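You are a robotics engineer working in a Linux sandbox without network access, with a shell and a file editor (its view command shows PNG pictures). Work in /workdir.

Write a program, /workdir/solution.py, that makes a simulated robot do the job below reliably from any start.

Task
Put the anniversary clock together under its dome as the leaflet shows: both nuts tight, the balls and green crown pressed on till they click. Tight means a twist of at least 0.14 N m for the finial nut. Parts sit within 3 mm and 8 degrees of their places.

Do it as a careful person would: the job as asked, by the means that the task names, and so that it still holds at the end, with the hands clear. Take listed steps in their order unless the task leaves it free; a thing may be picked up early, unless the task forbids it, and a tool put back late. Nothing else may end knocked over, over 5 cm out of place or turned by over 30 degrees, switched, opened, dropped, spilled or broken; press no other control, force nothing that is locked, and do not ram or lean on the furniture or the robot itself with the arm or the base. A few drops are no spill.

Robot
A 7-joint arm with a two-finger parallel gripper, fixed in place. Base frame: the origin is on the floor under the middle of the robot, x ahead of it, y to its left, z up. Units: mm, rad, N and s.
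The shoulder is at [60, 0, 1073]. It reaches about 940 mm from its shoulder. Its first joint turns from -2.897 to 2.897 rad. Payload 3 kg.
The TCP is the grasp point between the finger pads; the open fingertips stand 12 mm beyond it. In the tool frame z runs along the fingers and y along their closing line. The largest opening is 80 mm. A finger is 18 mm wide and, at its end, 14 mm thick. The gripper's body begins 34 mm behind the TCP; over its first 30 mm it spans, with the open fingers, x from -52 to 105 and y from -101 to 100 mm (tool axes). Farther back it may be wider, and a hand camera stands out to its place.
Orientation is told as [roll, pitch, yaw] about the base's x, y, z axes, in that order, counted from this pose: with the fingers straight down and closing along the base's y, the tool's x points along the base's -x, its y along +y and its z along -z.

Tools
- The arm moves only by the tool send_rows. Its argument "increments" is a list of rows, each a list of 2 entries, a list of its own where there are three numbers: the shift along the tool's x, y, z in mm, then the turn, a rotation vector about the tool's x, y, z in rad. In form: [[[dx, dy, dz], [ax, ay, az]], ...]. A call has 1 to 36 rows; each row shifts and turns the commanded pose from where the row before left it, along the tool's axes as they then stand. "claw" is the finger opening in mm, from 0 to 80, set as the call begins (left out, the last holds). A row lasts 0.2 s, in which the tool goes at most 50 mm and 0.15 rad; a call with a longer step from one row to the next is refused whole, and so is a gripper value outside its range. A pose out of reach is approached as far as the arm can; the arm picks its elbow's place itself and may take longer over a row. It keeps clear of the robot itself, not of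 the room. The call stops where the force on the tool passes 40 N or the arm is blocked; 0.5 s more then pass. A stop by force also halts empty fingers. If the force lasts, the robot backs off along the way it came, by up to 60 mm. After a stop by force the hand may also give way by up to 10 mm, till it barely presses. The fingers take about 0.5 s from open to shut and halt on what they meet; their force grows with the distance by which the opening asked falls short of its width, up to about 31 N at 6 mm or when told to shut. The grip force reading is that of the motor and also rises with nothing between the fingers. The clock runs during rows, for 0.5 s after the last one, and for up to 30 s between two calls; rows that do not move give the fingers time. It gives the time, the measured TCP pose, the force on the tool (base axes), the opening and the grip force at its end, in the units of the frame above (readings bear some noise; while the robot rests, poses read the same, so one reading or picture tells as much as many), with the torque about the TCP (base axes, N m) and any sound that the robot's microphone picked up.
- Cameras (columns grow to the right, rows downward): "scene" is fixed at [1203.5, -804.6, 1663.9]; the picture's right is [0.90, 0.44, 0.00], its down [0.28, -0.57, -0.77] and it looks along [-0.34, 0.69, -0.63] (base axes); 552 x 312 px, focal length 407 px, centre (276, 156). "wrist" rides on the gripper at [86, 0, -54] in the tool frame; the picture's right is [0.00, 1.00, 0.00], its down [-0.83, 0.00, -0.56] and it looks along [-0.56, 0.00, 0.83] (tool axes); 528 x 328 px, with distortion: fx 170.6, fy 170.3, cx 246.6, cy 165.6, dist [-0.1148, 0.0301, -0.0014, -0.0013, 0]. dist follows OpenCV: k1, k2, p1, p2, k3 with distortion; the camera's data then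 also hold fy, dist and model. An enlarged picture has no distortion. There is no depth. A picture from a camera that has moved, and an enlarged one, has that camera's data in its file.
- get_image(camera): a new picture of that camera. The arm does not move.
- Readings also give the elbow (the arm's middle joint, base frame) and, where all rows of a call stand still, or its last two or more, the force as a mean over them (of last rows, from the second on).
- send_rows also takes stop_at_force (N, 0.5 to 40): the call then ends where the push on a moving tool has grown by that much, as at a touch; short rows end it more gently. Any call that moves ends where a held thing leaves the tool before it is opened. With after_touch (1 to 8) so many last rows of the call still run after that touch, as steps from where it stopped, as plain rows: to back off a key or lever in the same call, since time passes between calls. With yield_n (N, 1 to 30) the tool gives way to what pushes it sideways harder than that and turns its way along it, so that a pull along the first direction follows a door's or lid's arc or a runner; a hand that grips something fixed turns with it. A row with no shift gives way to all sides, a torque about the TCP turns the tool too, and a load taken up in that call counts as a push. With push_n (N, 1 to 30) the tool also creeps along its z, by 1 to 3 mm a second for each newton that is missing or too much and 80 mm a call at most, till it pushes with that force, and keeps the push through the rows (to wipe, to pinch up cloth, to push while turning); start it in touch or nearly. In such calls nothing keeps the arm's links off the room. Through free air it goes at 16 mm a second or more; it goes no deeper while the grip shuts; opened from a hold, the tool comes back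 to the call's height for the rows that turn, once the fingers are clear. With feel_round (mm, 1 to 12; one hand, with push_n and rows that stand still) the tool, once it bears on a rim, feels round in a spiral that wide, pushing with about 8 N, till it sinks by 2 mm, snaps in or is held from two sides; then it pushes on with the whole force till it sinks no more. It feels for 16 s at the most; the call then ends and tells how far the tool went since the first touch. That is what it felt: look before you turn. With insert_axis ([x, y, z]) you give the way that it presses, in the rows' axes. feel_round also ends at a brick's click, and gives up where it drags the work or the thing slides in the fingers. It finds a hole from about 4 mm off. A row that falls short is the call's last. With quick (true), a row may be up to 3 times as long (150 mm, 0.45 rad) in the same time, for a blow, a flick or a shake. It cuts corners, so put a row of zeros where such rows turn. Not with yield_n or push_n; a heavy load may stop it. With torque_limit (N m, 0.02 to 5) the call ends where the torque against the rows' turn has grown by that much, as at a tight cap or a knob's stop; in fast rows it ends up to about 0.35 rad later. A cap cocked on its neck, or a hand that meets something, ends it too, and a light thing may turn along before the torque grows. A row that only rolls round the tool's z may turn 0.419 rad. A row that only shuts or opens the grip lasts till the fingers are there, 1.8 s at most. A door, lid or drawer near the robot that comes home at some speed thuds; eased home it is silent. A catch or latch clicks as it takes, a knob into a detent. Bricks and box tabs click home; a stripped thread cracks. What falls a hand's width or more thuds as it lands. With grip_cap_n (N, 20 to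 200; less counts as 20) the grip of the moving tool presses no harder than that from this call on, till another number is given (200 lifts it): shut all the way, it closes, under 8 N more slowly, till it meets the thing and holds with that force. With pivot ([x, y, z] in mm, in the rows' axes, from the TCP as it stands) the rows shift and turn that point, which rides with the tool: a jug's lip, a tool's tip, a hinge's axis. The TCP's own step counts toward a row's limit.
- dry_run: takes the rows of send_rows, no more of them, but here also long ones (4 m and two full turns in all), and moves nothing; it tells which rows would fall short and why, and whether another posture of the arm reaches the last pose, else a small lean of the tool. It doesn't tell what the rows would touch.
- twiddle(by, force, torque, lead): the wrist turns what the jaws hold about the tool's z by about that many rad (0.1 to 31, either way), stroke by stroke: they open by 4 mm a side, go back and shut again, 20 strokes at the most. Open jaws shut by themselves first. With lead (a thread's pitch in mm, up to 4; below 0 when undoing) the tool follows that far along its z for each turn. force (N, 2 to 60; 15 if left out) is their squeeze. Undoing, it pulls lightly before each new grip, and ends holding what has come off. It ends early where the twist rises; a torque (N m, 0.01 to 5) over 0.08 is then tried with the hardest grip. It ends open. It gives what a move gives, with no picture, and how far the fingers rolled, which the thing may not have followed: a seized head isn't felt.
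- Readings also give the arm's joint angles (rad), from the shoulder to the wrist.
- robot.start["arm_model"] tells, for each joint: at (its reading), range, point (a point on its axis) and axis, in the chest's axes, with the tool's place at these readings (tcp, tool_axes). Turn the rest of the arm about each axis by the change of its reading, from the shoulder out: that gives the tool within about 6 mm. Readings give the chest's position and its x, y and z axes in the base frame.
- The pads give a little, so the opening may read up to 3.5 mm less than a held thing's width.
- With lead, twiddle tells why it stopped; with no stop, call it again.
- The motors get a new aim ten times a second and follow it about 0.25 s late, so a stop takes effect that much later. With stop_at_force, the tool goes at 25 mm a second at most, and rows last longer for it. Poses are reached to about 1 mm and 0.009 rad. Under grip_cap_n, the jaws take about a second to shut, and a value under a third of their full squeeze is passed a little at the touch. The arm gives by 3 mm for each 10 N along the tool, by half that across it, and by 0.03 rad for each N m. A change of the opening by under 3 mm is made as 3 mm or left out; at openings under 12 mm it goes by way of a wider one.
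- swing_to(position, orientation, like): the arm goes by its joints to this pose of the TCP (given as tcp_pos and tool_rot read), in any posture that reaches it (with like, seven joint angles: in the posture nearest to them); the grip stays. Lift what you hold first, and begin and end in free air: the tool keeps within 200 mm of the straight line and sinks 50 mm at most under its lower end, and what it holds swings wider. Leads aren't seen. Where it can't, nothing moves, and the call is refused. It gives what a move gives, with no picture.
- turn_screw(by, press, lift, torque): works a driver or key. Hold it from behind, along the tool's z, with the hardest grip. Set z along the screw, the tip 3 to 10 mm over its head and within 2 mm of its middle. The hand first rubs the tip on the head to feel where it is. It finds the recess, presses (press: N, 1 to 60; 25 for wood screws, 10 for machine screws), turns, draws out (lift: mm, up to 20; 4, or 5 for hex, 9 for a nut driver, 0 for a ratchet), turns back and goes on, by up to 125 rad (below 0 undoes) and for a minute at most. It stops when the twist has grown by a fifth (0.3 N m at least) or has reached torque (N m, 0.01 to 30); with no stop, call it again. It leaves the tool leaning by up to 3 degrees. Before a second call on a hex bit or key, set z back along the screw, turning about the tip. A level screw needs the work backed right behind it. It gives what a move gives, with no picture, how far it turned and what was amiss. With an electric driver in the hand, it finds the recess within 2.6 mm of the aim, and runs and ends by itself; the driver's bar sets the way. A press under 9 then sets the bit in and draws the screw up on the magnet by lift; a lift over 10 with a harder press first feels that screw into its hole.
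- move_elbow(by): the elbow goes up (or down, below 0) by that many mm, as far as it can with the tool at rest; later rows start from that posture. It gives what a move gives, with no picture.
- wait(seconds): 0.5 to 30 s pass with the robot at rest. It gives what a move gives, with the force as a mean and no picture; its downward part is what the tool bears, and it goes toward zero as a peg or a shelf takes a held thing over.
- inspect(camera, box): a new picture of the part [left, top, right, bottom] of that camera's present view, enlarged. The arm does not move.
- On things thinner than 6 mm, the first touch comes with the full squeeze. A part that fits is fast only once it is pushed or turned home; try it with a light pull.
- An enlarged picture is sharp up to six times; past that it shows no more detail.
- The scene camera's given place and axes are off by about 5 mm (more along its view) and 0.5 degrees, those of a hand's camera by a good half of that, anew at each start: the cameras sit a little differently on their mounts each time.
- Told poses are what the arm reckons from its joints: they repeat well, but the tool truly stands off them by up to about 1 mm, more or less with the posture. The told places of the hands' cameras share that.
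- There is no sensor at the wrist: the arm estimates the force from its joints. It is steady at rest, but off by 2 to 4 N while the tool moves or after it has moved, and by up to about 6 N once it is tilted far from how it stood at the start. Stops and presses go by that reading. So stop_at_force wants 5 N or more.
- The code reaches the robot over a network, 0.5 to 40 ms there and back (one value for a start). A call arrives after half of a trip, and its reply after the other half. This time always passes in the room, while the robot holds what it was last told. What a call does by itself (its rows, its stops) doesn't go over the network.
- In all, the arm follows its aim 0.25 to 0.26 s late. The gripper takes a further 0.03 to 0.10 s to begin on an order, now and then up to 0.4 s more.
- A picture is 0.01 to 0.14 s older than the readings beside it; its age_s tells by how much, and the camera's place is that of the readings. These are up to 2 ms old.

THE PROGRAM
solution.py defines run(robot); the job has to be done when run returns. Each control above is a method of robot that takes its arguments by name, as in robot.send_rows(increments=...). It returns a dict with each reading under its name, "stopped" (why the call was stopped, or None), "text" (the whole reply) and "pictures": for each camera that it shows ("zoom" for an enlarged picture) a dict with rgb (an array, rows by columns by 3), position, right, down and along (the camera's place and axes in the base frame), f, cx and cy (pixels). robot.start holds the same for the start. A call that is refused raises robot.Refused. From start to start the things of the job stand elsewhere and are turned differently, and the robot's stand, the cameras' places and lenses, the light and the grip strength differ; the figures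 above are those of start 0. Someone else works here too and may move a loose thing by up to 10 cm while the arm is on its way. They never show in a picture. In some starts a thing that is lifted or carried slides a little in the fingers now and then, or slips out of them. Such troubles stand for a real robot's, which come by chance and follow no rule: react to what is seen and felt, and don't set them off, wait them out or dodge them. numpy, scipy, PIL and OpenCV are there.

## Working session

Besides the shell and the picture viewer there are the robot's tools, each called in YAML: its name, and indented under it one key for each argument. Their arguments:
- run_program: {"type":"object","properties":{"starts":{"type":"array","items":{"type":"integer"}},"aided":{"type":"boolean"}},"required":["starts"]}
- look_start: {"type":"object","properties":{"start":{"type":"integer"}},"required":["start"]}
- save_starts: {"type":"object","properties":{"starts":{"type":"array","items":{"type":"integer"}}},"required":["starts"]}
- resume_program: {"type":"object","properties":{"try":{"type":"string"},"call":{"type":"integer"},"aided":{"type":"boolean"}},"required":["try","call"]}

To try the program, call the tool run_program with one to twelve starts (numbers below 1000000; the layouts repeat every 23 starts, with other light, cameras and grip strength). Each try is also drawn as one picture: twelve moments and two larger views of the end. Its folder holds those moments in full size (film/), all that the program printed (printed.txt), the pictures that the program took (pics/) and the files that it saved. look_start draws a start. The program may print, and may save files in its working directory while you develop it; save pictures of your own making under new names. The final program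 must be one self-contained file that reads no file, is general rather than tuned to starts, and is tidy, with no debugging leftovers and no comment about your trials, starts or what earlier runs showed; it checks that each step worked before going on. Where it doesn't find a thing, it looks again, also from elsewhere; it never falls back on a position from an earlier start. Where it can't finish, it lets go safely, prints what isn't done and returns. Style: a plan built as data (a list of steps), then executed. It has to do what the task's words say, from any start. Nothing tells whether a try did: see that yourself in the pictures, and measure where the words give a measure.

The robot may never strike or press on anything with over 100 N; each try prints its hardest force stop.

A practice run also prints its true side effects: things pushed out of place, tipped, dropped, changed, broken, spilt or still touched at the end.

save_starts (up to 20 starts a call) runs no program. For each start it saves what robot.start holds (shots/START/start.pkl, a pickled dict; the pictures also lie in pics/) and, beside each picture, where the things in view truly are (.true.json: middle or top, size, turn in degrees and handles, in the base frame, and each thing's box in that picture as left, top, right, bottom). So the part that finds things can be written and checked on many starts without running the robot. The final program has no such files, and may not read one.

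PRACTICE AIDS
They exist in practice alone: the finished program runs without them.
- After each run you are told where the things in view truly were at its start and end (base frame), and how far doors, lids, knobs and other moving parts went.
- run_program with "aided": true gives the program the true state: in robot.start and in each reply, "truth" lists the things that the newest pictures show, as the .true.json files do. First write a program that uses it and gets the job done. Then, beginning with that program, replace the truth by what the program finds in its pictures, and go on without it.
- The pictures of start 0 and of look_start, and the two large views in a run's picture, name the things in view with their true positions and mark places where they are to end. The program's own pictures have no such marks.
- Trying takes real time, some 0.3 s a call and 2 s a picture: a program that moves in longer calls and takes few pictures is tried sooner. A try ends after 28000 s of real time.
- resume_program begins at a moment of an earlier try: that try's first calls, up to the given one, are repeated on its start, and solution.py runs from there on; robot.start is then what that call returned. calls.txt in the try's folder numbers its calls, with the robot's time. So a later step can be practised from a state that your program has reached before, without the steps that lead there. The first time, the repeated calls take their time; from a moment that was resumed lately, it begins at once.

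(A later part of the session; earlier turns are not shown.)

```bash
cd /workdir && for s in 87 84; do n=$(grep -n "wrench" runs/049_start$s/trace.txt | head -1 | cut -d: -f1); sed -n $((n-62)),$((n+1))p runs/049_start$s/trace.txt | grep -v "inspect\|get_image\|swing_to\|update base" | sed "s/send_rows {'increments': /n/" | cut -c1-260; done; grep -o "heard[^']*'" runs/049*/trace.txt | sort | uniq -c
```

```text
   # held nut [0.75] in tool [-6.68, 0.07, 8.13] [1.0, 0.0, -0.01] ERR [-0.2, -0.2, 1.5] tilt 0/1 yaw -115/42.0
594 n4, 'stop_at_force': 8.0} -> 878.7 [642.2, -345.2, 872.6] [0.145, 1.562, 1.276] F[1.2, 0.0, -2.1] w16.6 []
595 n1, 'stop_at_force': 8.0} -> 879.4 [643.4, -345.3, 872.9] [0.147, 1.56, 1.278] F[1.6, -0.5, -2.0] w16.6 []
596 n12, 'stop_at_force': 6.0} -> 882.4 [642.5, -345.2, 863.9] [0.197, 1.562, 1.33] F[-0.9, -0.9, -3.2] w16.6 []
597 n1, 'stop_at_force': 8.0} -> 883.1 [642.5, -345.2, 863.9] [0.152, 1.562, 1.283] F[0.0, -1.0, -3.2] w16.6 []
598 n1} -> 883.9 [642.5, -345.2, 863.9] [0.178, 1.562, 1.309] F[0.6, -1.4, -5.6] w16.6 []
   # lower -> 0.32 ERR [-0.0, -0.5, 1.1] tilt 0/0 yaw -115/42.0
   # insert -> True nut [0.02, -0.0, 0.32]
599 n2, 'claw': 33.0} -> 884.8 [642.5, -345.3, 864.4] [0.129, 1.562, 1.26] F[-0.3, -0.5, -2.1] w32.9 []
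600 n6} -> 886.5 [672.6, -281.0, 864.9] [0.192, 1.562, 1.325] F[0.3, -1.5, -2.9] w32.9 []
   # height nut 1.0 ERR [0.5, -0.1, 0.0] tilt 0/0 yaw -115/42.0
609 n2, 'claw': 33.0} -> 899.0 [670.1, -360.6, 1007.2] [-0.003, -0.003, -2.175] F[0.1, -1.2, -1.5] w32.9 []
612 n3} -> 902.7 [639.7, -352.1, 895.2] [0.0, 0.004, -1.229] F[-0.6, -1.3, -2.8] w32.9 []
613 n9, 'stop_at_force': 8.0} -> 905.0 [639.2, -351.2, 869.9] [0.0, 0.004, -1.238] F[-1.1, -1.7, -0.7] w32.9 []
614 n2, 'claw': 0.0} -> 906.1 [639.2, -351.3, 870.0] [0.0, 0.004, -1.238] F[-1.1, -1.8, -0.6] w17.0 []
615 twiddle {'by': 25, 'force': 15, 'torque': 0.2, 'lead': 1.0} -> 973.8 [639.4, -351.3, 866.6] [0.002, 0.017, -2.649] F[-1.0, -1.6, -2.0] w28.1 ['fingers rolled: 20.246', 'strokes: 7']
616 twiddle {'by': 31, 'force': 15, 'torque': 0.2, 'lead': 1.0} -> 1049.1 [639.3, -351.5, 863.4] [0.019, -0.002, -0.901] F[-0.6, -0.7, -3.4] w28.5 ['fingers rolled: 17.802', 'strokes: 8', 'stopped: the twist at the wrist rose to the torque asked for']
617 n2, 'claw': 33.0} -> 1050.3 [639.3, -351.5, 863.4] [0.019, -0.002, -0.901] F[-0.6, -0.7, -3.4] w32.6 []
618 n6} -> 1052.0 [638.0, -351.9, 933.7] [0.019, -0.002, -0.901] F[0.1, -1.0, -2.8] w32.6 []
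   # height nut 0.0 ERR [0.4, -0.5, -0.7] tilt 0/0 yaw -115/20.0
626 n2, 'claw': 33.0} -> 1062.5 [662.9, -442.3, 1001.0] [0.002, -0.001, 2.016] F[0.0, -0.8, -2.6] w32.6 []
629 n3} -> 1065.6 [639.7, -351.2, 887.4] [0.0, -0.002, 2.18] F[-0.6, -1.1, -2.0] w32.6 []
630 n9, 'stop_at_force': 8.0} -> 1067.9 [639.6, -351.2, 862.8] [0.002, -0.002, 2.18] F[-0.8, -1.7, -0.5] w32.6 []
631 n2, 'claw': 0.0} -> 1069.0 [639.5, -351.6, 862.8] [0.0, 0.0, 2.18] F[-1.2, -2.8, 0.3] w17.8 []
632 n2} -> 1070.0 [639.5, -351.6, 862.8] [0.0, 0.0, 2.089] F[-1.4, -3.2, 2.1] w17.8 []
633 n2} -> 1070.9 [639.5, -351.7, 862.8] [-0.002, 0.002, 1.979] F[-0.9, -4.9, 0.2] w17.8 []
634 n2} -> 1071.9 [639.3, -351.5, 862.8] [-0.002, 0.002, 1.887] F[0.7, -4.1, -0.9] w18.1 []
635 n2} -> 1072.8 [639.2, -351.4, 862.8] [-0.002, 0.002, 1.785] F[-0.8, -2.3, 2.4] w18.1 []
636 n2} -> 1073.7 [639.2, -351.4, 862.8] [-0.002, 0.002, 1.688] F[-0.7, -2.7, 2.1] w18.1 []
637 n2} -> 1074.7 [639.1, -351.4, 862.8] [-0.002, 0.002, 1.583] F[-0.3, -2.0, 1.4] w18.1 []
638 n2} -> 1075.6 [639.1, -351.3, 862.8] [-0.002, 0.002, 1.48] F[-0.5, -1.6, 1.8] w17.8 []
639 n2} -> 1076.5 [639.1, -351.3, 862.8] [-0.002, 0.0, 1.375] F[-1.1, -2.0, 1.9] w17.0 []
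640 n2} -> 1077.5 [639.1, -351.1, 862.8] [-0.002, 0.0, 1.291] F[-0.6, -1.4, 1.9] w17.0 []
641 n2} -> 1078.4 [639.1, -351.1, 862.7] [-0.002, 0.0, 1.187] F[-1.8, -0.8, 2.8] w17.4 []
642 n2} -> 1079.4 [639.1, -351.0, 862.8] [-0.002, 0.0, 1.091] F[-0.3, -2.2, -0.1] w17.8 []
643 n2} -> 1080.3 [639.0, -351.3, 863.0] [-0.003, 0.0, 0.983] F[1.6, -2.5, 0.7] w18.1 []
   # wrench True nutyaw 1.0 baseyaw -85.0
645 n2, 'claw': 33.0} -> 1081.7 [639.0, -351.3, 862.9] [-0.002, 0.0, 0.983] F[0.5, -1.8, -1.8] w32.9 []
   # held nut [0.76] in tool [-6.41, -0.19, 7.38] [1.0, 0.0, -0.01] ERR [0.8, -0.3, 0.7] tilt 0/1 yaw -76/105.0
1236 n4, 'stop_at_force': 8.0} -> 1763.0 [541.3, 303.5, 870.3] [-0.054, 1.551, 1.763] F[-0.8, -0.4, -1.0] w17.8 []
1237 n1, 'stop_at_force': 8.0} -> 1763.7 [540.2, 302.7, 870.1] [0.014, 1.557, 1.833] F[-0.9, -0.3, -1.5] w17.8 []
1238 n12, 'stop_at_force': 6.0} -> 1765.8 [540.3, 303.4, 867.8] [0.042, 1.557, 1.861] F[-4.3, -1.2, -0.9] w17.8 ["stopped in row 7: the force on the tool changed by as much as was asked; the commanded pose now lies on the row's line, as far along as the tool g
   # lower -> 6.56 ERR [0.3, -0.6, 1.3] tilt 0/1 yaw -76/105.0
1239 n10, 'stop_at_force': 8.0} -> 1767.4 [540.5, 303.5, 867.9] [0.014, 1.557, 1.832] F[-3.0, -1.3, -0.4] w17.8 ["stopped in row 5: the force on the tool changed by as much as was asked; the commanded pose now lies on the row's line, as far along as the tool g
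1240 n5, 'push_n': 8, 'feel_round': 4, 'insert_axis': [-1.0, -0.0, 0.01]} -> 1773.3 [538.3, 304.6, 863.8] [0.215, 1.564, 2.035] F[-6.3, 0.5, 0.4] w17.8 ['the tool went since the first touch: [-2.1, 1.0, -4.2]', 'stopped in row 5: it sank and bears again, or is
   # insert -> True nut [-2.47, 1.6, 2.56]
1241 n2, 'claw': 33.0} -> 1774.5 [538.9, 304.0, 863.7] [0.222, 1.564, 2.044] F[-1.3, -0.2, -1.8] w32.8 []
1242 n6} -> 1776.2 [521.2, 372.6, 864.2] [0.206, 1.564, 2.026] F[-2.1, -0.5, -3.9] w32.8 []
   # height nut 0.0 ERR [0.8, -0.4, -0.9] tilt 0/0 yaw -75/108.0
1250 n2, 'claw': 33.0} -> 1787.7 [585.6, 270.3, 1005.2] [0.002, -0.001, -2.67] F[-0.7, -0.1, -1.2] w32.8 []
1253 n3} -> 1791.8 [541.0, 297.6, 893.1] [0.0, -0.002, 2.36] F[-2.3, 1.5, -0.4] w32.8 []
1254 n9, 'stop_at_force': 8.0} -> 1794.1 [540.8, 298.4, 867.9] [0.0, -0.002, 2.36] F[-1.0, 0.1, -0.3] w32.8 []
1255 n2, 'claw': 0.0} -> 1795.3 [540.2, 297.8, 867.6] [0.002, -0.002, 2.356] F[-3.1, -0.7, -0.2] w17.2 []
1256 twiddle {'by': 25, 'force': 15, 'torque': 0.2, 'lead': 1.0} -> 1857.1 [540.4, 298.8, 864.1] [0.002, 0.009, -1.847] F[-1.2, -0.3, -0.4] w28.2 ['fingers rolled: 19.897', 'strokes: 7']
1257 twiddle {'by': 31, 'force': 15, 'torque': 0.2, 'lead': 1.0} -> 1932.6 [540.5, 298.6, 862.6] [0.003, -0.002, -0.318] F[0.6, 0.4, -1.3] w28.5 ['fingers rolled: 18.256', 'strokes: 8', 'stopped: the twist at the wrist rose to the torque asked for']
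1258 n2, 'claw': 33.0} -> 1933.8 [540.5, 298.7, 862.6] [0.003, -0.002, -0.318] F[0.7, 0.4, -1.3] w33.5 []
1259 n6} -> 1935.5 [539.7, 298.5, 933.4] [0.003, -0.002, -0.318] F[0.1, 1.1, -2.4] w33.5 []
   # height nut 0.0 ERR [0.8, -0.3, -0.3] tilt 0/0 yaw -75/96.0
1265 n2, 'claw': 33.0} -> 1944.2 [580.8, 224.2, 1000.4] [0.003, 0.0, 2.571] F[0.3, 2.4, -1.2] w33.5 []
1268 n3} -> 1946.7 [541.1, 298.7, 887.7] [-0.004, 0.0, 2.613] F[-1.1, -0.6, -2.3] w33.5 []
1269 n9, 'stop_at_force': 8.0} -> 1949.1 [541.1, 298.7, 862.3] [-0.002, 0.0, 2.613] F[-0.2, 0.9, 0.2] w33.5 []
1270 n2, 'claw': 0.0} -> 1950.2 [541.0, 298.4, 862.5] [0.0, 0.0, 2.615] F[-2.0, -0.8, 0.5] w18.0 []
1271 n2} -> 1951.2 [541.3, 297.9, 862.2] [0.0, -0.002, 2.522] F[-1.9, -3.9, 1.0] w18.0 []
1272 n2} -> 1952.1 [541.1, 297.9, 862.1] [0.0, -0.002, 2.417] F[-3.4, -3.9, 0.4] w18.2 []
1273 n2} -> 1953.1 [540.8, 298.0, 862.3] [0.002, -0.003, 2.314] F[-3.8, -2.3, -0.2] w18.0 []
1274 n2} -> 1954.0 [540.6, 298.0, 862.3] [0.002, -0.005, 2.217] F[-2.7, -1.2, 0.3] w18.0 []
1275 n2} -> 1955.0 [540.5, 298.0, 862.3] [0.0, 0.0, 2.114] F[-1.4, -2.8, -0.5] w17.2 []
1276 n2} -> 1955.9 [540.3, 298.3, 862.3] [0.002, -0.002, 2.017] F[-5.0, -3.8, 0.8] w17.0 []
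1277 n2} -> 1956.8 [540.3, 298.6, 862.3] [0.002, -0.002, 1.922] F[-3.8, -1.9, -0.2] w17.0 []
1278 n2} -> 1957.8 [540.5, 298.6, 862.3] [0.0, 0.0, 1.815] F[-4.9, -0.5, 0.4] w17.0 []
1279 n2} -> 1958.7 [540.5, 299.0, 862.2] [0.0, 0.0, 1.719] F[-1.7, -0.8, 1.3] w17.5 []
1280 n2} -> 1959.7 [540.6, 298.4, 862.3] [0.0, 0.0, 1.623] F[-3.4, -2.4, -3.0] w17.8 []
1281 n2} -> 1960.6 [540.6, 298.6, 862.3] [0.0, 0.0, 1.522] F[-3.1, 0.1, -1.3] w18.0 []
1282 n2} -> 1961.6 [540.7, 298.9, 862.3] [0.0, 0.0, 1.419] F[-3.1, -0.9, 0.7] w18.2 []
   # wrench True nutyaw 80.0 baseyaw -90.0
1284 n2, 'claw': 33.0} -> 1962.7 [541.1, 298.9, 861.9] [0.0, 0.0, 1.408] F[1.8, -1.4, 1.1] w33.2 []
      5 runs/049_start82/trace.txt:heard: snap'
      5 runs/049_start83/trace.txt:heard: snap'
      5 runs/049_start84/trace.txt:heard: snap'
      5 runs/049_start87/trace.txt:heard: snap'
      4 runs/049_start90/trace.txt:heard: snap'
      5 runs/049_start91/trace.txt:heard: snap'
      1 runs/049_start91/trace.txt:heard: thud'
```

```bash
cd /workdir && cat dev/slips.py && python3 dev/slips.py 30 | cut -c1-200
```

```text
import glob,re,sys,collections
for f in sorted(glob.glob('/workdir/runs/0*/trace.txt')):
    if int(f.split('/')[-2][:3])<int(sys.argv[1]): continue
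    L=open(f).read().split('\n');last=None;takes=0;out=[];z0=None;nuts=[]
    for i,l in enumerate(L):
        if '# move' in l and 'None' not in l: mv=l
        if "'claw': 0.0" in l and 'send_rows' in l:
            m=re.search(r'-> ([\d.]+) \[(.*?)\]',l);t0=float(m[1]);z0=eval(m[2])[2];takes+=1
            last=globals().get('mv','')
            if 'move nut' in last and 'w0.0' not in l: nuts.append(last.split("'in tool', ")[-1][:-1])
        if 'left the tool' in l and not l.startswith('   #'):
            m=re.search(r'-> ([\d.]+) \[(.*?)\]',l)
            out.append(f"   {l.split()[0]} {l.split()[1]} dt {float(m[1])-t0:.1f} dz {eval(m[2])[2]-z0:.0f} {last.split()[2]} {last.split(chr(39)+'take z'+chr(39))[-1][:22]} {last.split(chr(39)+'in tool')[-1]}")
    print(f.split('/')[-2],takes,sorted(set(nuts)));print('\n'.join(out)) if out else 0
030_start5 5 []
031_start5 8 []
032_start5 1 []
033_start5 1 []
034_start11 1 ['[-6.4, 0.0, 3.5]']
034_start20 26 ['[-5.7, 0.0, 4.5]', '[-6.4, 0.0, 3.5]', '[4.5, 0.0, 12.0]', '[5.2, 0.0, 12.1]']
   496 send_rows dt 1.6 dz 50 nut , [-0.0, 0.0, -1.0], ' ', [-6.4, 0.0, 3.5])
   596 send_rows dt 1.2 dz 41 nut , [-0.1, 0.7, -0.71],  ', [4.5, 0.0, 12.0])
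034_start5 24 ['[-6.2, 0.0, 3.5]', '[-6.4, 0.0, 3.5]', '[5.0, -0.0, 3.9]', '[6.4, 0.0, 3.5]']
   346 send_rows dt 1.4 dz 49 foot , [-0.0, -0.5, -0.87], ', [-3.7, 0.0, 15.5])
   685 send_rows dt 1.5 dz 50 dome , [0.0, 0.0, -1.0], 'p ', [0.0, 0.0, 233.5])
034_start8 23 ['[-4.8, -0.0, 3.3]', '[-5.3, -0.0, 3.0]', '[-6.4, 0.0, 3.5]']
035_start8 0 []
036_start15 8 []
036_start2 8 []
036_start7 8 []
037_start0 21 ['[-6.4, 0.0, 3.5]', '[0.7, -14.5, 5.0]']
037_start1 18 ['[-0.1, 15.0, 5.0]', '[-6.4, -0.1, 5.3]', '[-6.4, 0.0, 3.5]']
037_start11 17 ['[-6.4, 0.0, 3.5]']
037_start13 0 []
037_start15 0 []
037_start2 52 []
   1993 send_rows dt 1.7 dz 50 ball , [-0.08, -0.15, -0.98 ', [1.4, -0.0, 13.2])
   2709 swing_to dt 5.0 dz 142 ball , [-0.12, 0.12, -0.98] ', [1.4, -0.0, 13.2])
037_start20 0 []
037_start3 20 ['[-6.4, 0.0, 3.5]', '[-6.6, -0.1, 3.6]']
037_start4 35 ['[0.4, -14.8, 8.0]']
   313 send_rows dt 1.4 dz 41 ball , [-0.17, -0.04, -0.98 ', [1.4, -0.0, 13.2])
   1149 send_rows dt 1.9 dz 50 ball , [-0.15, -0.08, -0.98 ', [-1.4, -0.0, 13.2])
   1618 send_rows dt 1.9 dz 50 ball , [-0.15, -0.09, -0.98 ', [-1.4, -0.0, 13.2])
   1779 swing_to dt 3.0 dz 40 ball , [-0.15, -0.08, -0.98 ', [-1.4, -0.0, 13.2])
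037_start7 0 []
038_start10 23 ['[-6.4, 0.0, 3.5]', '[-7.1, 0.0, 3.5]', '[5.5, 0.0, 10.7]', '[5.9, 0.0, 11.0]']
038_start13 24 ['[-6.1, 0.7, 3.4]', '[-6.4, 0.0, 3.5]', '[-6.5, -0.1, 4.5]', '[-6.9, -0.1, 4.4]']
038_start15 11 []
038_start18 12 ['[6.2, 0.4, 3.3]']
   178 send_rows dt 1.5 dz 48 ball , [-0.17, 0.0, -0.98], ', [-1.4, 0.0, 13.2])
   221 swing_to dt 3.2 dz 102 ball , [-0.17, -0.04, -0.98 ', [-1.4, -0.0, 13.2])
038_start2 10 []
038_start3 23 ['[-6.0, -0.0, 3.7]', '[-6.0, 0.0, 3.5]', '[-6.4, 0.0, 3.5]']
039_start0 25 ['[-6.2, 0.0, 9.2]', '[-6.3, 0.2, 8.2]', '[-6.4, 0.0, 3.5]', '[-7.0, 0.1, 4.5]', '[0.7, -14.5, 5.0]']
039_start1 16 []
039_start15 27 ['[-6.2, -0.0, 3.6]', '[-6.4, 0.0, 3.5]', '[5.5, 0.0, 10.7]', '[5.6, 0.0, 11.1]']
039_start2 24 ['[-6.2, -0.1, 4.2]', '[-6.4, 0.0, 3.5]', '[5.3, -0.2, 4.0]', '[6.4, 0.0, 3.5]']
039_start4 26 ['[-6.2, 0.0, 9.2]', '[-6.7, 0.0, 9.2]', '[0.4, -14.8, 8.0]', '[4.5, 0.0, 12.0]', '[5.6, -0.0, 4.6]', '[6.4, 0.0, 3.5]']
   708 swing_to dt 3.3 dz 126 nut , [0.18, 0.69, -0.71], ', [4.5, 0.0, 12.0])
   801 send_rows dt 1.5 dz 45 movement , [0.0, 0.0, -1.0], 'p ', [0.0, 0.0, 57.5])
039_start7 27 ['[-5.5, 0.0, 10.7]', '[-5.5, 0.3, 3.4]', '[-6.4, 0.0, 3.5]', '[4.5, 0.0, 12.0]']
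   862 swing_to dt 4.6 dz 166 nut , [0.62, 0.34, -0.71], ', [4.5, 0.0, 12.0])
040_start1 25 ['[-0.1, 15.0, 8.0]', '[-20.0, 0.8, 5.0]', '[-6.4, 0.0, 7.0]', '[-6.5, -0.0, 7.5]', '[-7.1, -0.1, 6.9]']
040_start14 27 ['[-6.4, 0.0, 7.0]', '[-7.0, 0.0, 7.2]']
040_start18 28 ['[-6.4, 0.0, 7.0]', '[-7.1, 0.0, 7.1]', '[0.5, -14.5, 8.3]', '[6.2, 0.4, 6.3]', '[6.4, 0.0, 7.0]']
   67 swing_to dt 6.9 dz 141 nut , [0.07, 0.25, -0.97], ', [6.2, 0.4, 6.3])
   109 swing_to dt 3.0 dz 140 pendulum , [0.0, 0.0, -1.0], 'p ', [0.0, 0.0, 51.5])
   545 send_rows dt 1.5 dz 50 foot , [0.0, 0.0, -1.0], 'p ', [0.0, 0.0, 15.5])
040_start21 25 ['[-17.3, 0.4, 18.0]', '[-5.2, 0.2, 8.3]', '[-6.2, 0.0, 9.2]', '[-6.2, 0.2, 7.2]', '[-6.4, 0.0, 7.0]']
040_start22 24 ['[-6.2, -0.2, 7.1]', '[-6.4, 0.0, 7.0]', '[6.2, 0.0, 9.2]', '[6.4, -0.2, 8.4]']
   469 send_rows dt 1.3 dz 42 pillar , [0.0, 0.0, -1.0], 'p ', [0.0, 0.0, 56.5])
040_start7 30 ['[-6.4, 0.0, 7.0]', '[-6.4, 0.3, 7.3]', '[5.5, 0.0, 10.7]', '[6.2, 0.3, 10.8]']
   60 send_rows dt 1.2 dz 36 movement , [0.25, -0.07, -0.97] ', [21.1, 0.0, 86.9])
   439 send_rows dt 1.4 dz 50 ball , [-0.01, -0.31, -0.95 ', [-2.6, 0.0, 15.9])
041_start0 28 ['[-5.9, 0.1, 7.7]', '[-6.4, 0.0, 7.0]', '[0.7, -14.5, 8.0]', '[6.4, 0.0, 7.0]']
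041_start11 24 ['[-5.7, 0.1, 7.3]', '[-6.4, 0.0, 7.0]', '[-6.8, -0.0, 8.3]']
041_start13 25 ['[-6.1, 0.7, 6.4]', '[-6.4, 0.0, 7.0]', '[-7.2, -0.1, 7.1]', '[-7.5, -0.1, 8.4]']
   723 send_rows dt 1.8 dz 51 dome , [0.5, -0.5, -0.71],  ', [162.6, -0.0, 166.1])
041_start14 22 ['[-6.2, 0.1, 8.2]', '[-6.3, 0.0, 8.2]', '[-6.4, 0.0, 7.0]']
041_start6 20 ['[-5.1, 0.0, 8.4]', '[-6.2, 0.0, 9.2]', '[5.4, -0.1, 6.8]', '[6.4, 0.0, 7.0]']
041_start9 24 ['[-5.8, -0.1, 7.5]', '[-6.0, -0.0, 7.1]', '[-6.4, 0.0, 7.0]']
042_start12 22 ['[5.4, -0.1, 7.3]', '[6.2, 0.0, 9.2]', '[6.4, -0.1, 8.9]', '[6.4, 0.0, 7.0]']
042_start16 0 []
042_start17 24 ['[-6.4, 0.0, 7.0]', '[-6.8, 0.1, 6.7]', '[-6.9, 0.0, 8.0]']
042_start19 22 ['[-5.0, 0.0, 9.5]', '[-6.2, 0.0, 9.2]', '[6.4, -0.0, 7.6]', '[6.4, 0.0, 7.0]']
042_start29 23 ['[-6.0, 0.1, 8.8]', '[-6.2, 0.0, 9.2]', '[6.4, 0.0, 7.0]', '[6.5, 0.1, 7.6]']
042_start43 22 ['[-5.5, 0.0, 10.7]', '[-6.0, -0.1, 10.8]', '[-6.4, 0.0, 7.0]', '[-6.5, 0.0, 6.8]']
043_start16 23 ['[-6.4, 0.0, 7.0]', '[-6.5, -0.1, 6.8]', '[6.4, 0.0, 7.0]', '[6.5, -0.1, 7.4]']
043_start24 26 ['[-0.0, 15.0, 8.0]', '[-20.0, 0.8, 5.0]', '[-6.2, 0.0, 9.2]', '[-6.5, -0.1, 9.7]', '[5.7, -0.1, 8.3]', '[6.4, 0.0, 7.0]']
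043_start30 28 ['[-6.4, -0.1, 7.1]', '[-6.4, 0.0, 7.0]', '[5.5, 0.0, 10.7]', '[5.6, -0.1, 11.8]']
043_start33 16 []
   490 swing_to dt 3.0 dz 102 platform , [-0.02, 0.06, -1.0], ', [0.0, 0.0, 14.5])
   542 send_rows dt 20.1 dz 117 platform , [-0.03, 0.05, -1.0], ', [0.0, 0.0, 20.5])
043_start38 41 ['[-6.4, 0.0, 7.0]', '[-7.2, 0.2, 8.0]', '[5.2, 0.3, 11.6]', '[5.5, 0.0, 10.7]']
   464 send_rows dt 1.4 dz 50 ball , [-0.17, 0.04, -0.98] ', [-1.4, 0.0, 15.7])
   729 swing_to dt 2.4 dz 50 ball , [-0.17, -0.04, -0.98 ', [-1.4, -0.0, 15.7])
   1682 send_rows dt 1.5 dz 50 foot , [0.35, 0.35, -0.87], ', [-3.7, 0.0, 15.5])
043_start41 26 ['[-6.2, -0.4, 6.3]', '[-6.4, 0.0, 7.0]', '[-7.2, 0.0, 7.5]', '[6.4, 0.0, 7.0]']
044_start25 26 ['[-6.4, 0.0, 7.0]', '[-6.7, -0.1, 7.1]', '[6.4, 0.0, 7.0]', '[6.5, -0.0, 7.2]']
044_start26 36 ['[-6.0, -0.0, 6.7]', '[-6.3, -0.1, 7.0]', '[-6.4, 0.0, 7.0]']
   303 send_rows dt 1.4 dz 50 ball , [-0.17, 0.0, -0.98], ', [1.4, -0.0, 15.7])
044_start27 24 ['[-5.4, -0.1, 7.9]', '[-6.0, -0.1, 8.0]', '[-6.2, 0.0, 9.2]', '[-6.4, 0.0, 7.0]', '[0.4, -14.8, 8.0]']
044_start33 25 ['[-5.8, -0.0, 9.3]', '[-5.9, -0.1, 6.9]', '[-6.2, 0.0, 9.2]', '[-6.4, 0.0, 7.0]']
   456 send_rows dt 1.4 dz 50 pillar , [0.0, 0.0, -1.0], 'p ', [0.0, 0.0, 56.5])
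   647 swing_to dt 3.1 dz 85 nut , [-0.16, -0.21, -0.97 ', [-6.2, 0.0, 9.2])
044_start44 28 ['[-17.3, 0.4, 18.0]', '[-5.1, -0.2, 9.0]', '[-6.2, 0.0, 9.2]', '[-6.4, 0.0, 7.0]', '[-6.5, -0.2, 7.6]']
   210 swing_to dt 4.4 dz 149 ball , [-0.12, 0.12, -0.98] ', [-1.4, -0.0, 15.7])
   547 swing_to dt 5.9 dz 164 foot , [0.0, 0.0, -1.0], 'p ', [0.0, 0.0, 15.5])
   684 swing_to dt 6.1 dz 167 platform , [0.0, 0.0, -1.0], 'p ', [0.0, 0.0, 14.5])
044_start45 20 []
   1018 swing_to dt 53.0 dz 112 foot , [0.0, 0.0, -1.0], 'p ', [0.0, 0.0, 15.5])
046_start45 23 ['[-4.9, -0.0, 8.6]', '[-6.2, 0.0, 9.2]', '[-6.4, 0.0, 7.0]', '[-7.2, -0.0, 6.6]']
046_start71 26 ['[-6.4, 0.0, 7.0]', '[-6.5, -0.0, 6.7]', '[6.4, -0.0, 7.1]', '[6.4, 0.0, 7.0]']
046_start72 23 ['[-5.1, 0.0, 5.7]', '[-6.0, 0.0, 7.1]', '[-6.4, 0.0, 7.0]']
046_start73 28 ['[-5.3, 0.1, 8.4]', '[-6.2, 0.0, 9.2]', '[0.4, -14.8, 8.0]', '[5.5, 0.1, 7.8]', '[6.4, 0.0, 7.0]']
   513 send_rows dt 1.4 dz 49 pillar , [0.0, 0.0, -1.0], 'p ', [0.0, 0.0, 56.5])
046_start76 35 ['[-5.8, -0.0, 7.1]', '[-6.4, 0.0, 7.0]', '[5.5, 0.0, 10.7]', '[5.9, -0.0, 11.4]']
046_start79 22 ['[-4.6, 0.0, 8.2]', '[-5.2, -0.0, 7.0]', '[-6.2, 0.0, 9.2]', '[-6.4, 0.0, 7.0]']
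047_start69 28 ['[-5.8, -0.0, 7.6]', '[-6.4, 0.0, 7.0]', '[0.7, -14.5, 8.0]', '[6.4, 0.0, 7.0]']
   70 swing_to dt 6.3 dz 101 nut , [0.0, -0.0, -1.0], ' ', [0.7, -14.5, 8.0])
047_start70 27 ['[-0.1, 15.0, 8.0]', '[-20.0, 0.8, 5.0]', '[-6.4, 0.0, 7.0]', '[-7.0, -0.0, 8.0]', '[6.0, -0.1, 8.0]', '[6.4, 0.0, 7.0]']
   485 send_rows dt 1.2 dz 41 pillar , [-0.22, -0.13, -0.97 ', [-13.7, 0.0, 54.7])
047_start74 31 ['[-5.6, 0.1, 7.1]', '[-6.1, 0.1, 6.3]', '[-6.4, 0.0, 7.0]']
   223 send_rows dt 1.4 dz 50 ball , [0.26, 0.0, -0.97],  ', [2.1, 0.0, 16.0])
047_start75 27 ['[-5.7, -0.1, 7.3]', '[-6.4, 0.0, 7.0]', '[0.4, 14.6, 8.2]', '[6.1, -0.1, 7.3]', '[6.4, 0.0, 7.0]']
   214 swing_to dt 3.5 dz 80 ball , [0.09, 0.15, -0.98], ', [-1.4, -0.0, 15.7])
   254 send_rows dt 1.5 dz 49 ball , [0.12, 0.12, -0.98], ', [1.4, -0.0, 15.7])
   741 swing_to dt 5.2 dz 261 platform , [0.0, 0.0, -1.0], 'p ', [0.0, 0.0, 14.5])
047_start77 23 ['[-5.5, 0.0, 7.2]', '[-6.2, 0.0, 6.9]', '[-6.4, 0.0, 7.0]']
047_start78 23 ['[-6.1, -0.2, 7.4]', '[-6.4, 0.0, 7.0]', '[-6.5, -0.2, 7.0]']
049_start82 27 ['[-6.0, 0.1, 7.3]', '[-6.1, 0.8, 6.4]', '[-6.4, 0.0, 7.0]', '[6.1, 0.1, 7.0]', '[6.4, 0.0, 7.0]']
049_start83 25 ['[-5.8, -0.1, 6.3]', '[-6.4, 0.0, 7.0]', '[-7.0, -0.1, 6.0]']
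049_start84 34 ['[-6.4, 0.0, 7.0]', '[-6.8, -0.2, 7.5]', '[5.5, 0.0, 10.7]', '[6.0, -0.1, 11.1]']
   1029 send_rows dt 1.3 dz 40 foot , [0.35, 0.35, -0.87], ', [-3.7, 0.0, 15.5])
049_start87 27 ['[-6.2, -0.4, 6.3]', '[-6.4, 0.0, 7.0]', '[-6.8, 0.1, 8.2]', '[6.4, 0.0, 7.0]']
049_start90 16 ['[-6.2, 0.0, 9.2]']
   507 send_rows dt 1.4 dz 49 nut , [0.18, 0.19, -0.97], ', [-6.2, 0.0, 9.2])
049_start91 28 ['[-5.9, 0.0, 6.7]', '[-6.4, 0.0, 7.0]', '[5.8, -0.0, 9.4]', '[6.2, 0.0, 9.2]']
   278 swing_to dt 5.9 dz 128 ball , [-0.12, -0.12, -0.98 ', [1.4, -0.0, 15.7])
```

```bash
cd /workdir && cat src/i_eyes.py
```

```text
# ---------------------------------------------------------------------------
# Looking: over the whole table, and at single things from close by
# ---------------------------------------------------------------------------

AGREES, SURE = 0.25, 0.47
OVERVIEW_HEIGHT = 390.0
OVERVIEW_BOXES = [(left, top, left + 200, top + 124) for left in (47, 247) for top in (0, 120)]


class Eyes:
    def __init__(self, arm, camera, room, planner):
        self.arm, self.camera, self.room, self.planner = arm, camera, room, planner
        self.foot = np.array([*arm.joints.shoulder[:2], room.table])
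        self.sector = self.table_sector(View(arm.robot.start["pictures"]["scene"]))

    def table_sector(self, view):
        """The first and last heading from the robot under which the table, the bluest thing there, lies in reach."""
        headings = np.radians(np.arange(-150, 151, 2))
        pixels = view.project(self.foot + np.arange(350, 901, 25)[:, None] * np.array([[level(way)] for way in headings]))
        blue = sample(view.tones, pixels)[..., 1] < np.percentile(view.tones[..., 1], 8) + 0.13
        found = headings[(blue & view.shows(pixels)).mean(1) > 0.25]
        return (found.min(), found.max()) if len(found) > 15 else (headings.min(), headings.max())

    def overlook(self, way, distance):
        self.planner.travel(hand_at(self.foot + level(way) * distance + Z * OVERVIEW_HEIGHT, way, 0.3))
        self.camera.take()

    def chart(self, first, last, distance):
        """Picture the table from a row of high viewpoints between two headings."""
        ways = np.linspace(first, last, int(np.ceil((last - first) / 0.45)) + 1)
        views = []
        for way in ways if self.arm.angles[0] < ways.mean() else ways[::-1]:
            self.overlook(way, distance)
            views += [self.camera.take(box) for box in OVERVIEW_BOXES]
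        return Chart(views, table_tones(views), self.room.table)

    def charts(self, near=None):
        """Charts from ever other viewpoints, the first round a given point, each with the score to ask for in it."""
        if near is not None:
            way = heading(near - self.foot)
            yield self.chart(way - 0.25, way + 0.25, np.clip(gap(near, self.foot) - 30, 400, 640)), 1.0
        for inset, distance in ((0.2, 585), (0.05, 640), (0.35, 450)):
            yield self.chart(self.sector[0] + inset, self.sector[1] - inset, distance), 0.65

    def survey(self):
        """Learn how the camera sits, and find everything on the table."""
        arm, camera, room = self.arm, self.camera, self.room
        arm.follow([raised(arm.pose, max(room.table + OVERVIEW_HEIGHT - arm.pose[2, 3], 0))])
        self.overlook(np.mean(self.sector), 585)
        for opening in (24, 80):
            arm.grip(opening)
            camera.sight_fingers()
        camera.find_fingers()
        camera.calibrate()
        wanted = sum(SEARCH_ROUNDS, ())
        for chart, least in self.charts():
            room.bare_points = np.r_[room.bare_points, chart.bare_points()]
            search(chart, room, wanted, least)
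            if not room.missing(wanted):
                break
        if room.missing(PARTS):
            raise Trouble("not found: " + ", ".join(kind.name for kind in room.missing(PARTS)))
        base = room.all(BASE)[0]
        views = [self.look_at(base) for _ in self.tour(base, 3, 260)]
        base.pose = camera.calibrate(self.locate(base, views)[0], views)
        base.built, base.fast, base.doubt = True, True, 0.0
        for thing in room.standing(base):
            thing.pose = raised(thing.pose, base.pose[2, 3] - room.table)
        room.table = base.pose[2, 3]

    def find_again(self, thing):
        """Search for a lost thing, first where it last was."""
        room = self.room
        for chart, least in self.charts(thing.middle):
            if thing.members:
                clock = room.group(BASE)
                chart.cover(room.standing(*room.built()))
                score, found = max(candidates(chart, clock.kind, room) or [(0, None)], key=lambda entry: entry[0])
                if score > least:
                    twins = [found.pose @ quarter(k) for k in (0, 2)]
                    room.put(clock, min(twins, key=lambda pose: angle_between(pose[:3, 0], clock.pose[:3, 0])))
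                    return
            else:
                search(chart, room, [lost.kind for lost in room.lost], least)
                if not room.missing([thing.kind]) or thing.kind in SMALL_PARTS and self.look_among(thing, SMALL_PARTS):
                    return
        raise Trouble(f"the {thing.kind.name} can't be found")

    def look_among(self, thing, kinds):
        """Look closely at the parts that were only glimpsed, till one turns out to be the lost thing. Tells whether one did."""
        room = self.room
        glimpsed = [other for kind in kinds for other in room.loose(kind) if other.doubt >= GLIMPSED]
        for other in sorted(glimpsed, key=lambda other: gap(other.middle, thing.middle)):
            if room.missing([thing.kind]) and not self.confirm(other):
                room.lose(other)
        return not room.missing([thing.kind])

    def tour(self, thing, count, distance=None, **options):
        """Take the hand to some viewpoints on the thing, pausing at each."""
        viewpoints = self.planner.viewpoints(thing, distance or 150 + 1.2 * thing.kind.shape.radius, **options)
        for pose, angles in itertools.islice(viewpoints, count + 4):
            try:
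                self.planner.travel(pose, angles)
            except NoWay:
                continue
            yield pose
            count -= 1
            if not count:
                return

    def look_at(self, thing, border=12):
        """An enlarged picture of the thing from where the hand is."""
        view = self.camera.aimed_at(thing.corners, border)
        if self.room.held:
            self.room.held.pose = self.camera.tool_in(view) @ inverse(self.room.grasp.pose)
        view.screens += [(other.kind.shape, other.pose) for other in self.room.things
                         if other is not thing and other not in thing.members and other.kind is not DOME]
        return view

    def in_sight(self, thing):
        points = carry(thing.pose, thing.kind.shape.skin[::5])
        return self.camera.lens.shows(self.camera.pixels_from(self.arm.pose, points)).mean() > (
            0.2 if thing.kind is LEAFLET else 0.6)

    def neighbours(self, thing):
        """The loose things that the hand comes near when it takes this one."""
        return [other for other in self.room.standing(thing, *self.room.built())
                if distance_from(other, [thing.middle])[0] < (125 if other.kind.shape.high[2] > 40 else 45)]

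    def locate(self, thing, views):
        """The pose near its present one in which a standing thing suits the pictures best, and how well each agrees.
        Beside the board or the rest, the platform may lean on it or lie flat."""
        shape, spin = thing.looks, 1.0 * (thing.kind.turns < ROUND or thing.tilt > 0.1)
        level_pose = frame(thing.pose[:3, 3], Z * heading(thing.pose[:3, 0]))

        def fitted(pose, sink, lean):
            pose = best_match(shape, swung(pose, Z, thing.middle, 1.3 / shape.radius, 4 if spin else 0), views,
                              flat_grid(8, 0.5), 0.7 if len(views) > 1 else 0.4)
            slips = [own_slip(shape, pose, view) for view in views] if len(views) > 1 else None
            return refine(shape, pose, views, [3, 3, sink, lean, lean, spin * 3 / shape.radius], reaches=(0.8, 0.5, 0.3),
                          slips=slips, slacks=[0.6] * len(views) if slips else None)

        if thing.kind is PLATFORM and not thing.built and props_under(thing, self.room.things):
            pose, supports = fitted(fitted(thing.pose, 2.0, 0.05)[0], 2.0, 0.05)
            if Thing(PLATFORM, pose).corners[:, 2].min() > self.room.table - 3.5:
                return pose, supports
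            return fitted(raised(level_pose, self.room.table - level_pose[2, 3]), 0.3, 0.0)
        if any(member.kind is PENDULUM for member in thing.members):
            return fitted(level_pose, 0.7, 0.01)
        return fitted(thing.pose, 0.7 if thing.built or thing.kind is BASE else 0.3, 0.0)

    def recognise(self, point, views):
        """The small part, lying in any way near a point, that suits the pictures best, and how well."""
        place, found = np.array([*point[:2], self.room.table]), []
        for kind in SMALL_PARTS:
            poses = [shifted(pose, place) for rest in kind.rests for group in yaw_groups(kind, rest) for pose in group]
            props = props_under(Thing(kind, poses[0]), self.room.standing())
            thing = Thing(kind, identify(kind, poses, views, props)[1], doubt=1.0)
            thing.pose, supports = self.locate(thing, views)
            found.append((thing, np.mean(supports)))
        return max(found, key=lambda entry: entry[1])

    def measure(self, thing, viewpoints=0):
        """Measure a thing and its neighbours from some new viewpoints, or else from where the hand is.
        What seems to be gone gets a look of its own before it counts as lost."""
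        watched = {other: [] for other in [thing] + self.neighbours(thing)}
        for _ in self.tour(thing, viewpoints) if viewpoints else [None]:
            for other, views in watched.items():
                if other is thing or self.in_sight(other):
                    views.append(self.look_at(other))
        if not watched[thing]:
            if thing.doubt >= GLIMPSED:
                self.room.lose(thing)
            raise NoWay(f"there is no view of the {thing.kind.name}")
        gone = [other for other, views in watched.items() if views and not self.update(other, views)]
        doubted = [other for other in gone if other is not thing or not viewpoints]
        here, angles = self.arm.aim, self.arm.angles
        gone = [other for other in gone if other not in doubted or not self.confirm(other)]
        for other in gone:
            self.room.lose(other)
        if gone:
            raise Trouble(f"the {gone[0].kind.name} is not where it was")
        if doubted and not viewpoints:
            self.planner.travel(here, angles)

    def confirm(self, thing):
        """Give a thing a look of its own. Tells whether it shows."""
        views = [self.look_at(thing) for _ in self.tour(thing, 2)]
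        return bool(views) and self.update(thing, views)

    def update(self, thing, views):
        """Note the pose that the pictures give; through the held dome, only a plain change.
        Tells whether they show the thing there. Another part that it was taken for is noted instead."""
        views = [view for view in views if len(view.outline(thing.looks, thing.pose)[0]) > 25]
        if not views:
            return True
        pose, supports = self.locate(thing, views)
        if thing.kind in SMALL_PARTS and not thing.built and np.mean(supports) < SURE:
            if len(views) == 1 and thing.doubt >= GLIMPSED:
                return False
            other, support = self.recognise(thing.middle, views) if len(views) > 1 else (None, 0)
            if support > max(SURE, np.mean(supports) + 0.15):
                if any(overlap(other, known) for known in self.room.standing(thing)):
                    return False
                if other.kind is not thing.kind:
                    self.room.things.append(other)
                    return False
                pose, supports = other.pose, [support]
        if supports[-1] < AGREES and np.mean(supports) < 1.5 * AGREES:
            return False
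        if self.room.held not in self.room.all(DOME) or gap(pose[:3, 3], thing.pose[:3, 3]) > 5:
            self.room.put(thing, pose)
        thing.doubt = min(thing.doubt, 0.5 if len(views) > 1 else 1.5)
        return True

    def check_held(self):
        """Measure how the held part sits in the fingers: it may have slid down or swung about the closing line.
        The platform, held by its pins, may also have twisted."""
        thing = self.room.held
        thing.pose = self.arm.pose @ inverse(self.room.grasp.pose)
        view = self.look_at(thing, 20)
        shape, tool = thing.kind.shape, self.camera.tool_in(view)
        pads, closing = carry(tool, Z * 3.5), tool[:3, 1]
        slides = np.arange(-10, 14, 0.4)[:, None] * unit(closing * closing[2] - Z)
        swing, best = 0.05 * (thing.kind is not BALL), (AGREES, None)
        searches = [(closing, 4, swing / 10), (closing, 20, swing / 10)] if swing else [(closing, 0, 0.0)]
        for axis, count, twist in searches + [(tool[:3, 2], 12, swing)] * (thing.kind is PLATFORM):
            pose = best_match(shape, swung(thing.pose, axis, pads, min(1.2 / shape.radius, 0.06), count), [view], slides, 0.3)
            pose, (support,) = refine(shape, pose, [view], [2, 0.2, 2, twist, swing, twist], tool[:3, :3], pads)
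            best = max(best, (support, pose), key=lambda entry: entry[0])
            if support > (0.76 if thing.kind is PLATFORM else 0.62):
                break
        if best[1] is not None:
            thing.pose, self.room.grasp = best[1], Hold(inverse(best[1]) @ tool, self.room.grasp.width)

    def height_over(self, part, highest=12.0):
        """How far above its noted pose a built-in part shows. Raises where it doesn't show there at all."""
        shape, views = part.kind.shape, [self.look_at(part, 20)]
        shifts = grid(*[np.arange(-1, 1.1, 0.5)] * 2, np.arange(-3, highest + 0.1, 0.5))
        for again in range(3):
            if again:
                self.measure(self.room.group(PENDULUM if part.kind in (PENDULUM, BALL) else BASE), 2)
                views = [self.look_at(part, 20) for _ in self.tour(part, 1 + again)]
            pose = best_match(shape, [part.pose], views, shifts * (1 + again, 1 + again, 1), 0.3)
            height = pose[2, 3] - part.pose[2, 3]
            if edge_support(shape, pose, views)[0] > AGREES and (abs(height) < 1.6 or again):
                return height
        self.room.lose(part)
        raise Trouble(f"the {part.kind.name} is not on the clock")

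    def hole_of(self, ball):
        """The way that a ball's hole points; None where it shows from no side."""
        self.measure(ball, 2)
        views = [self.look_at(ball) for _ in self.tour(ball, 2)]
        views += [self.look_at(ball) for _ in self.tour(ball, 8, 200, pitches=(-0.2, -0.35), row=0.45)]
        hole, support = find_hole(ball.pose, views)
        return hole if support > 0.36 else None
```

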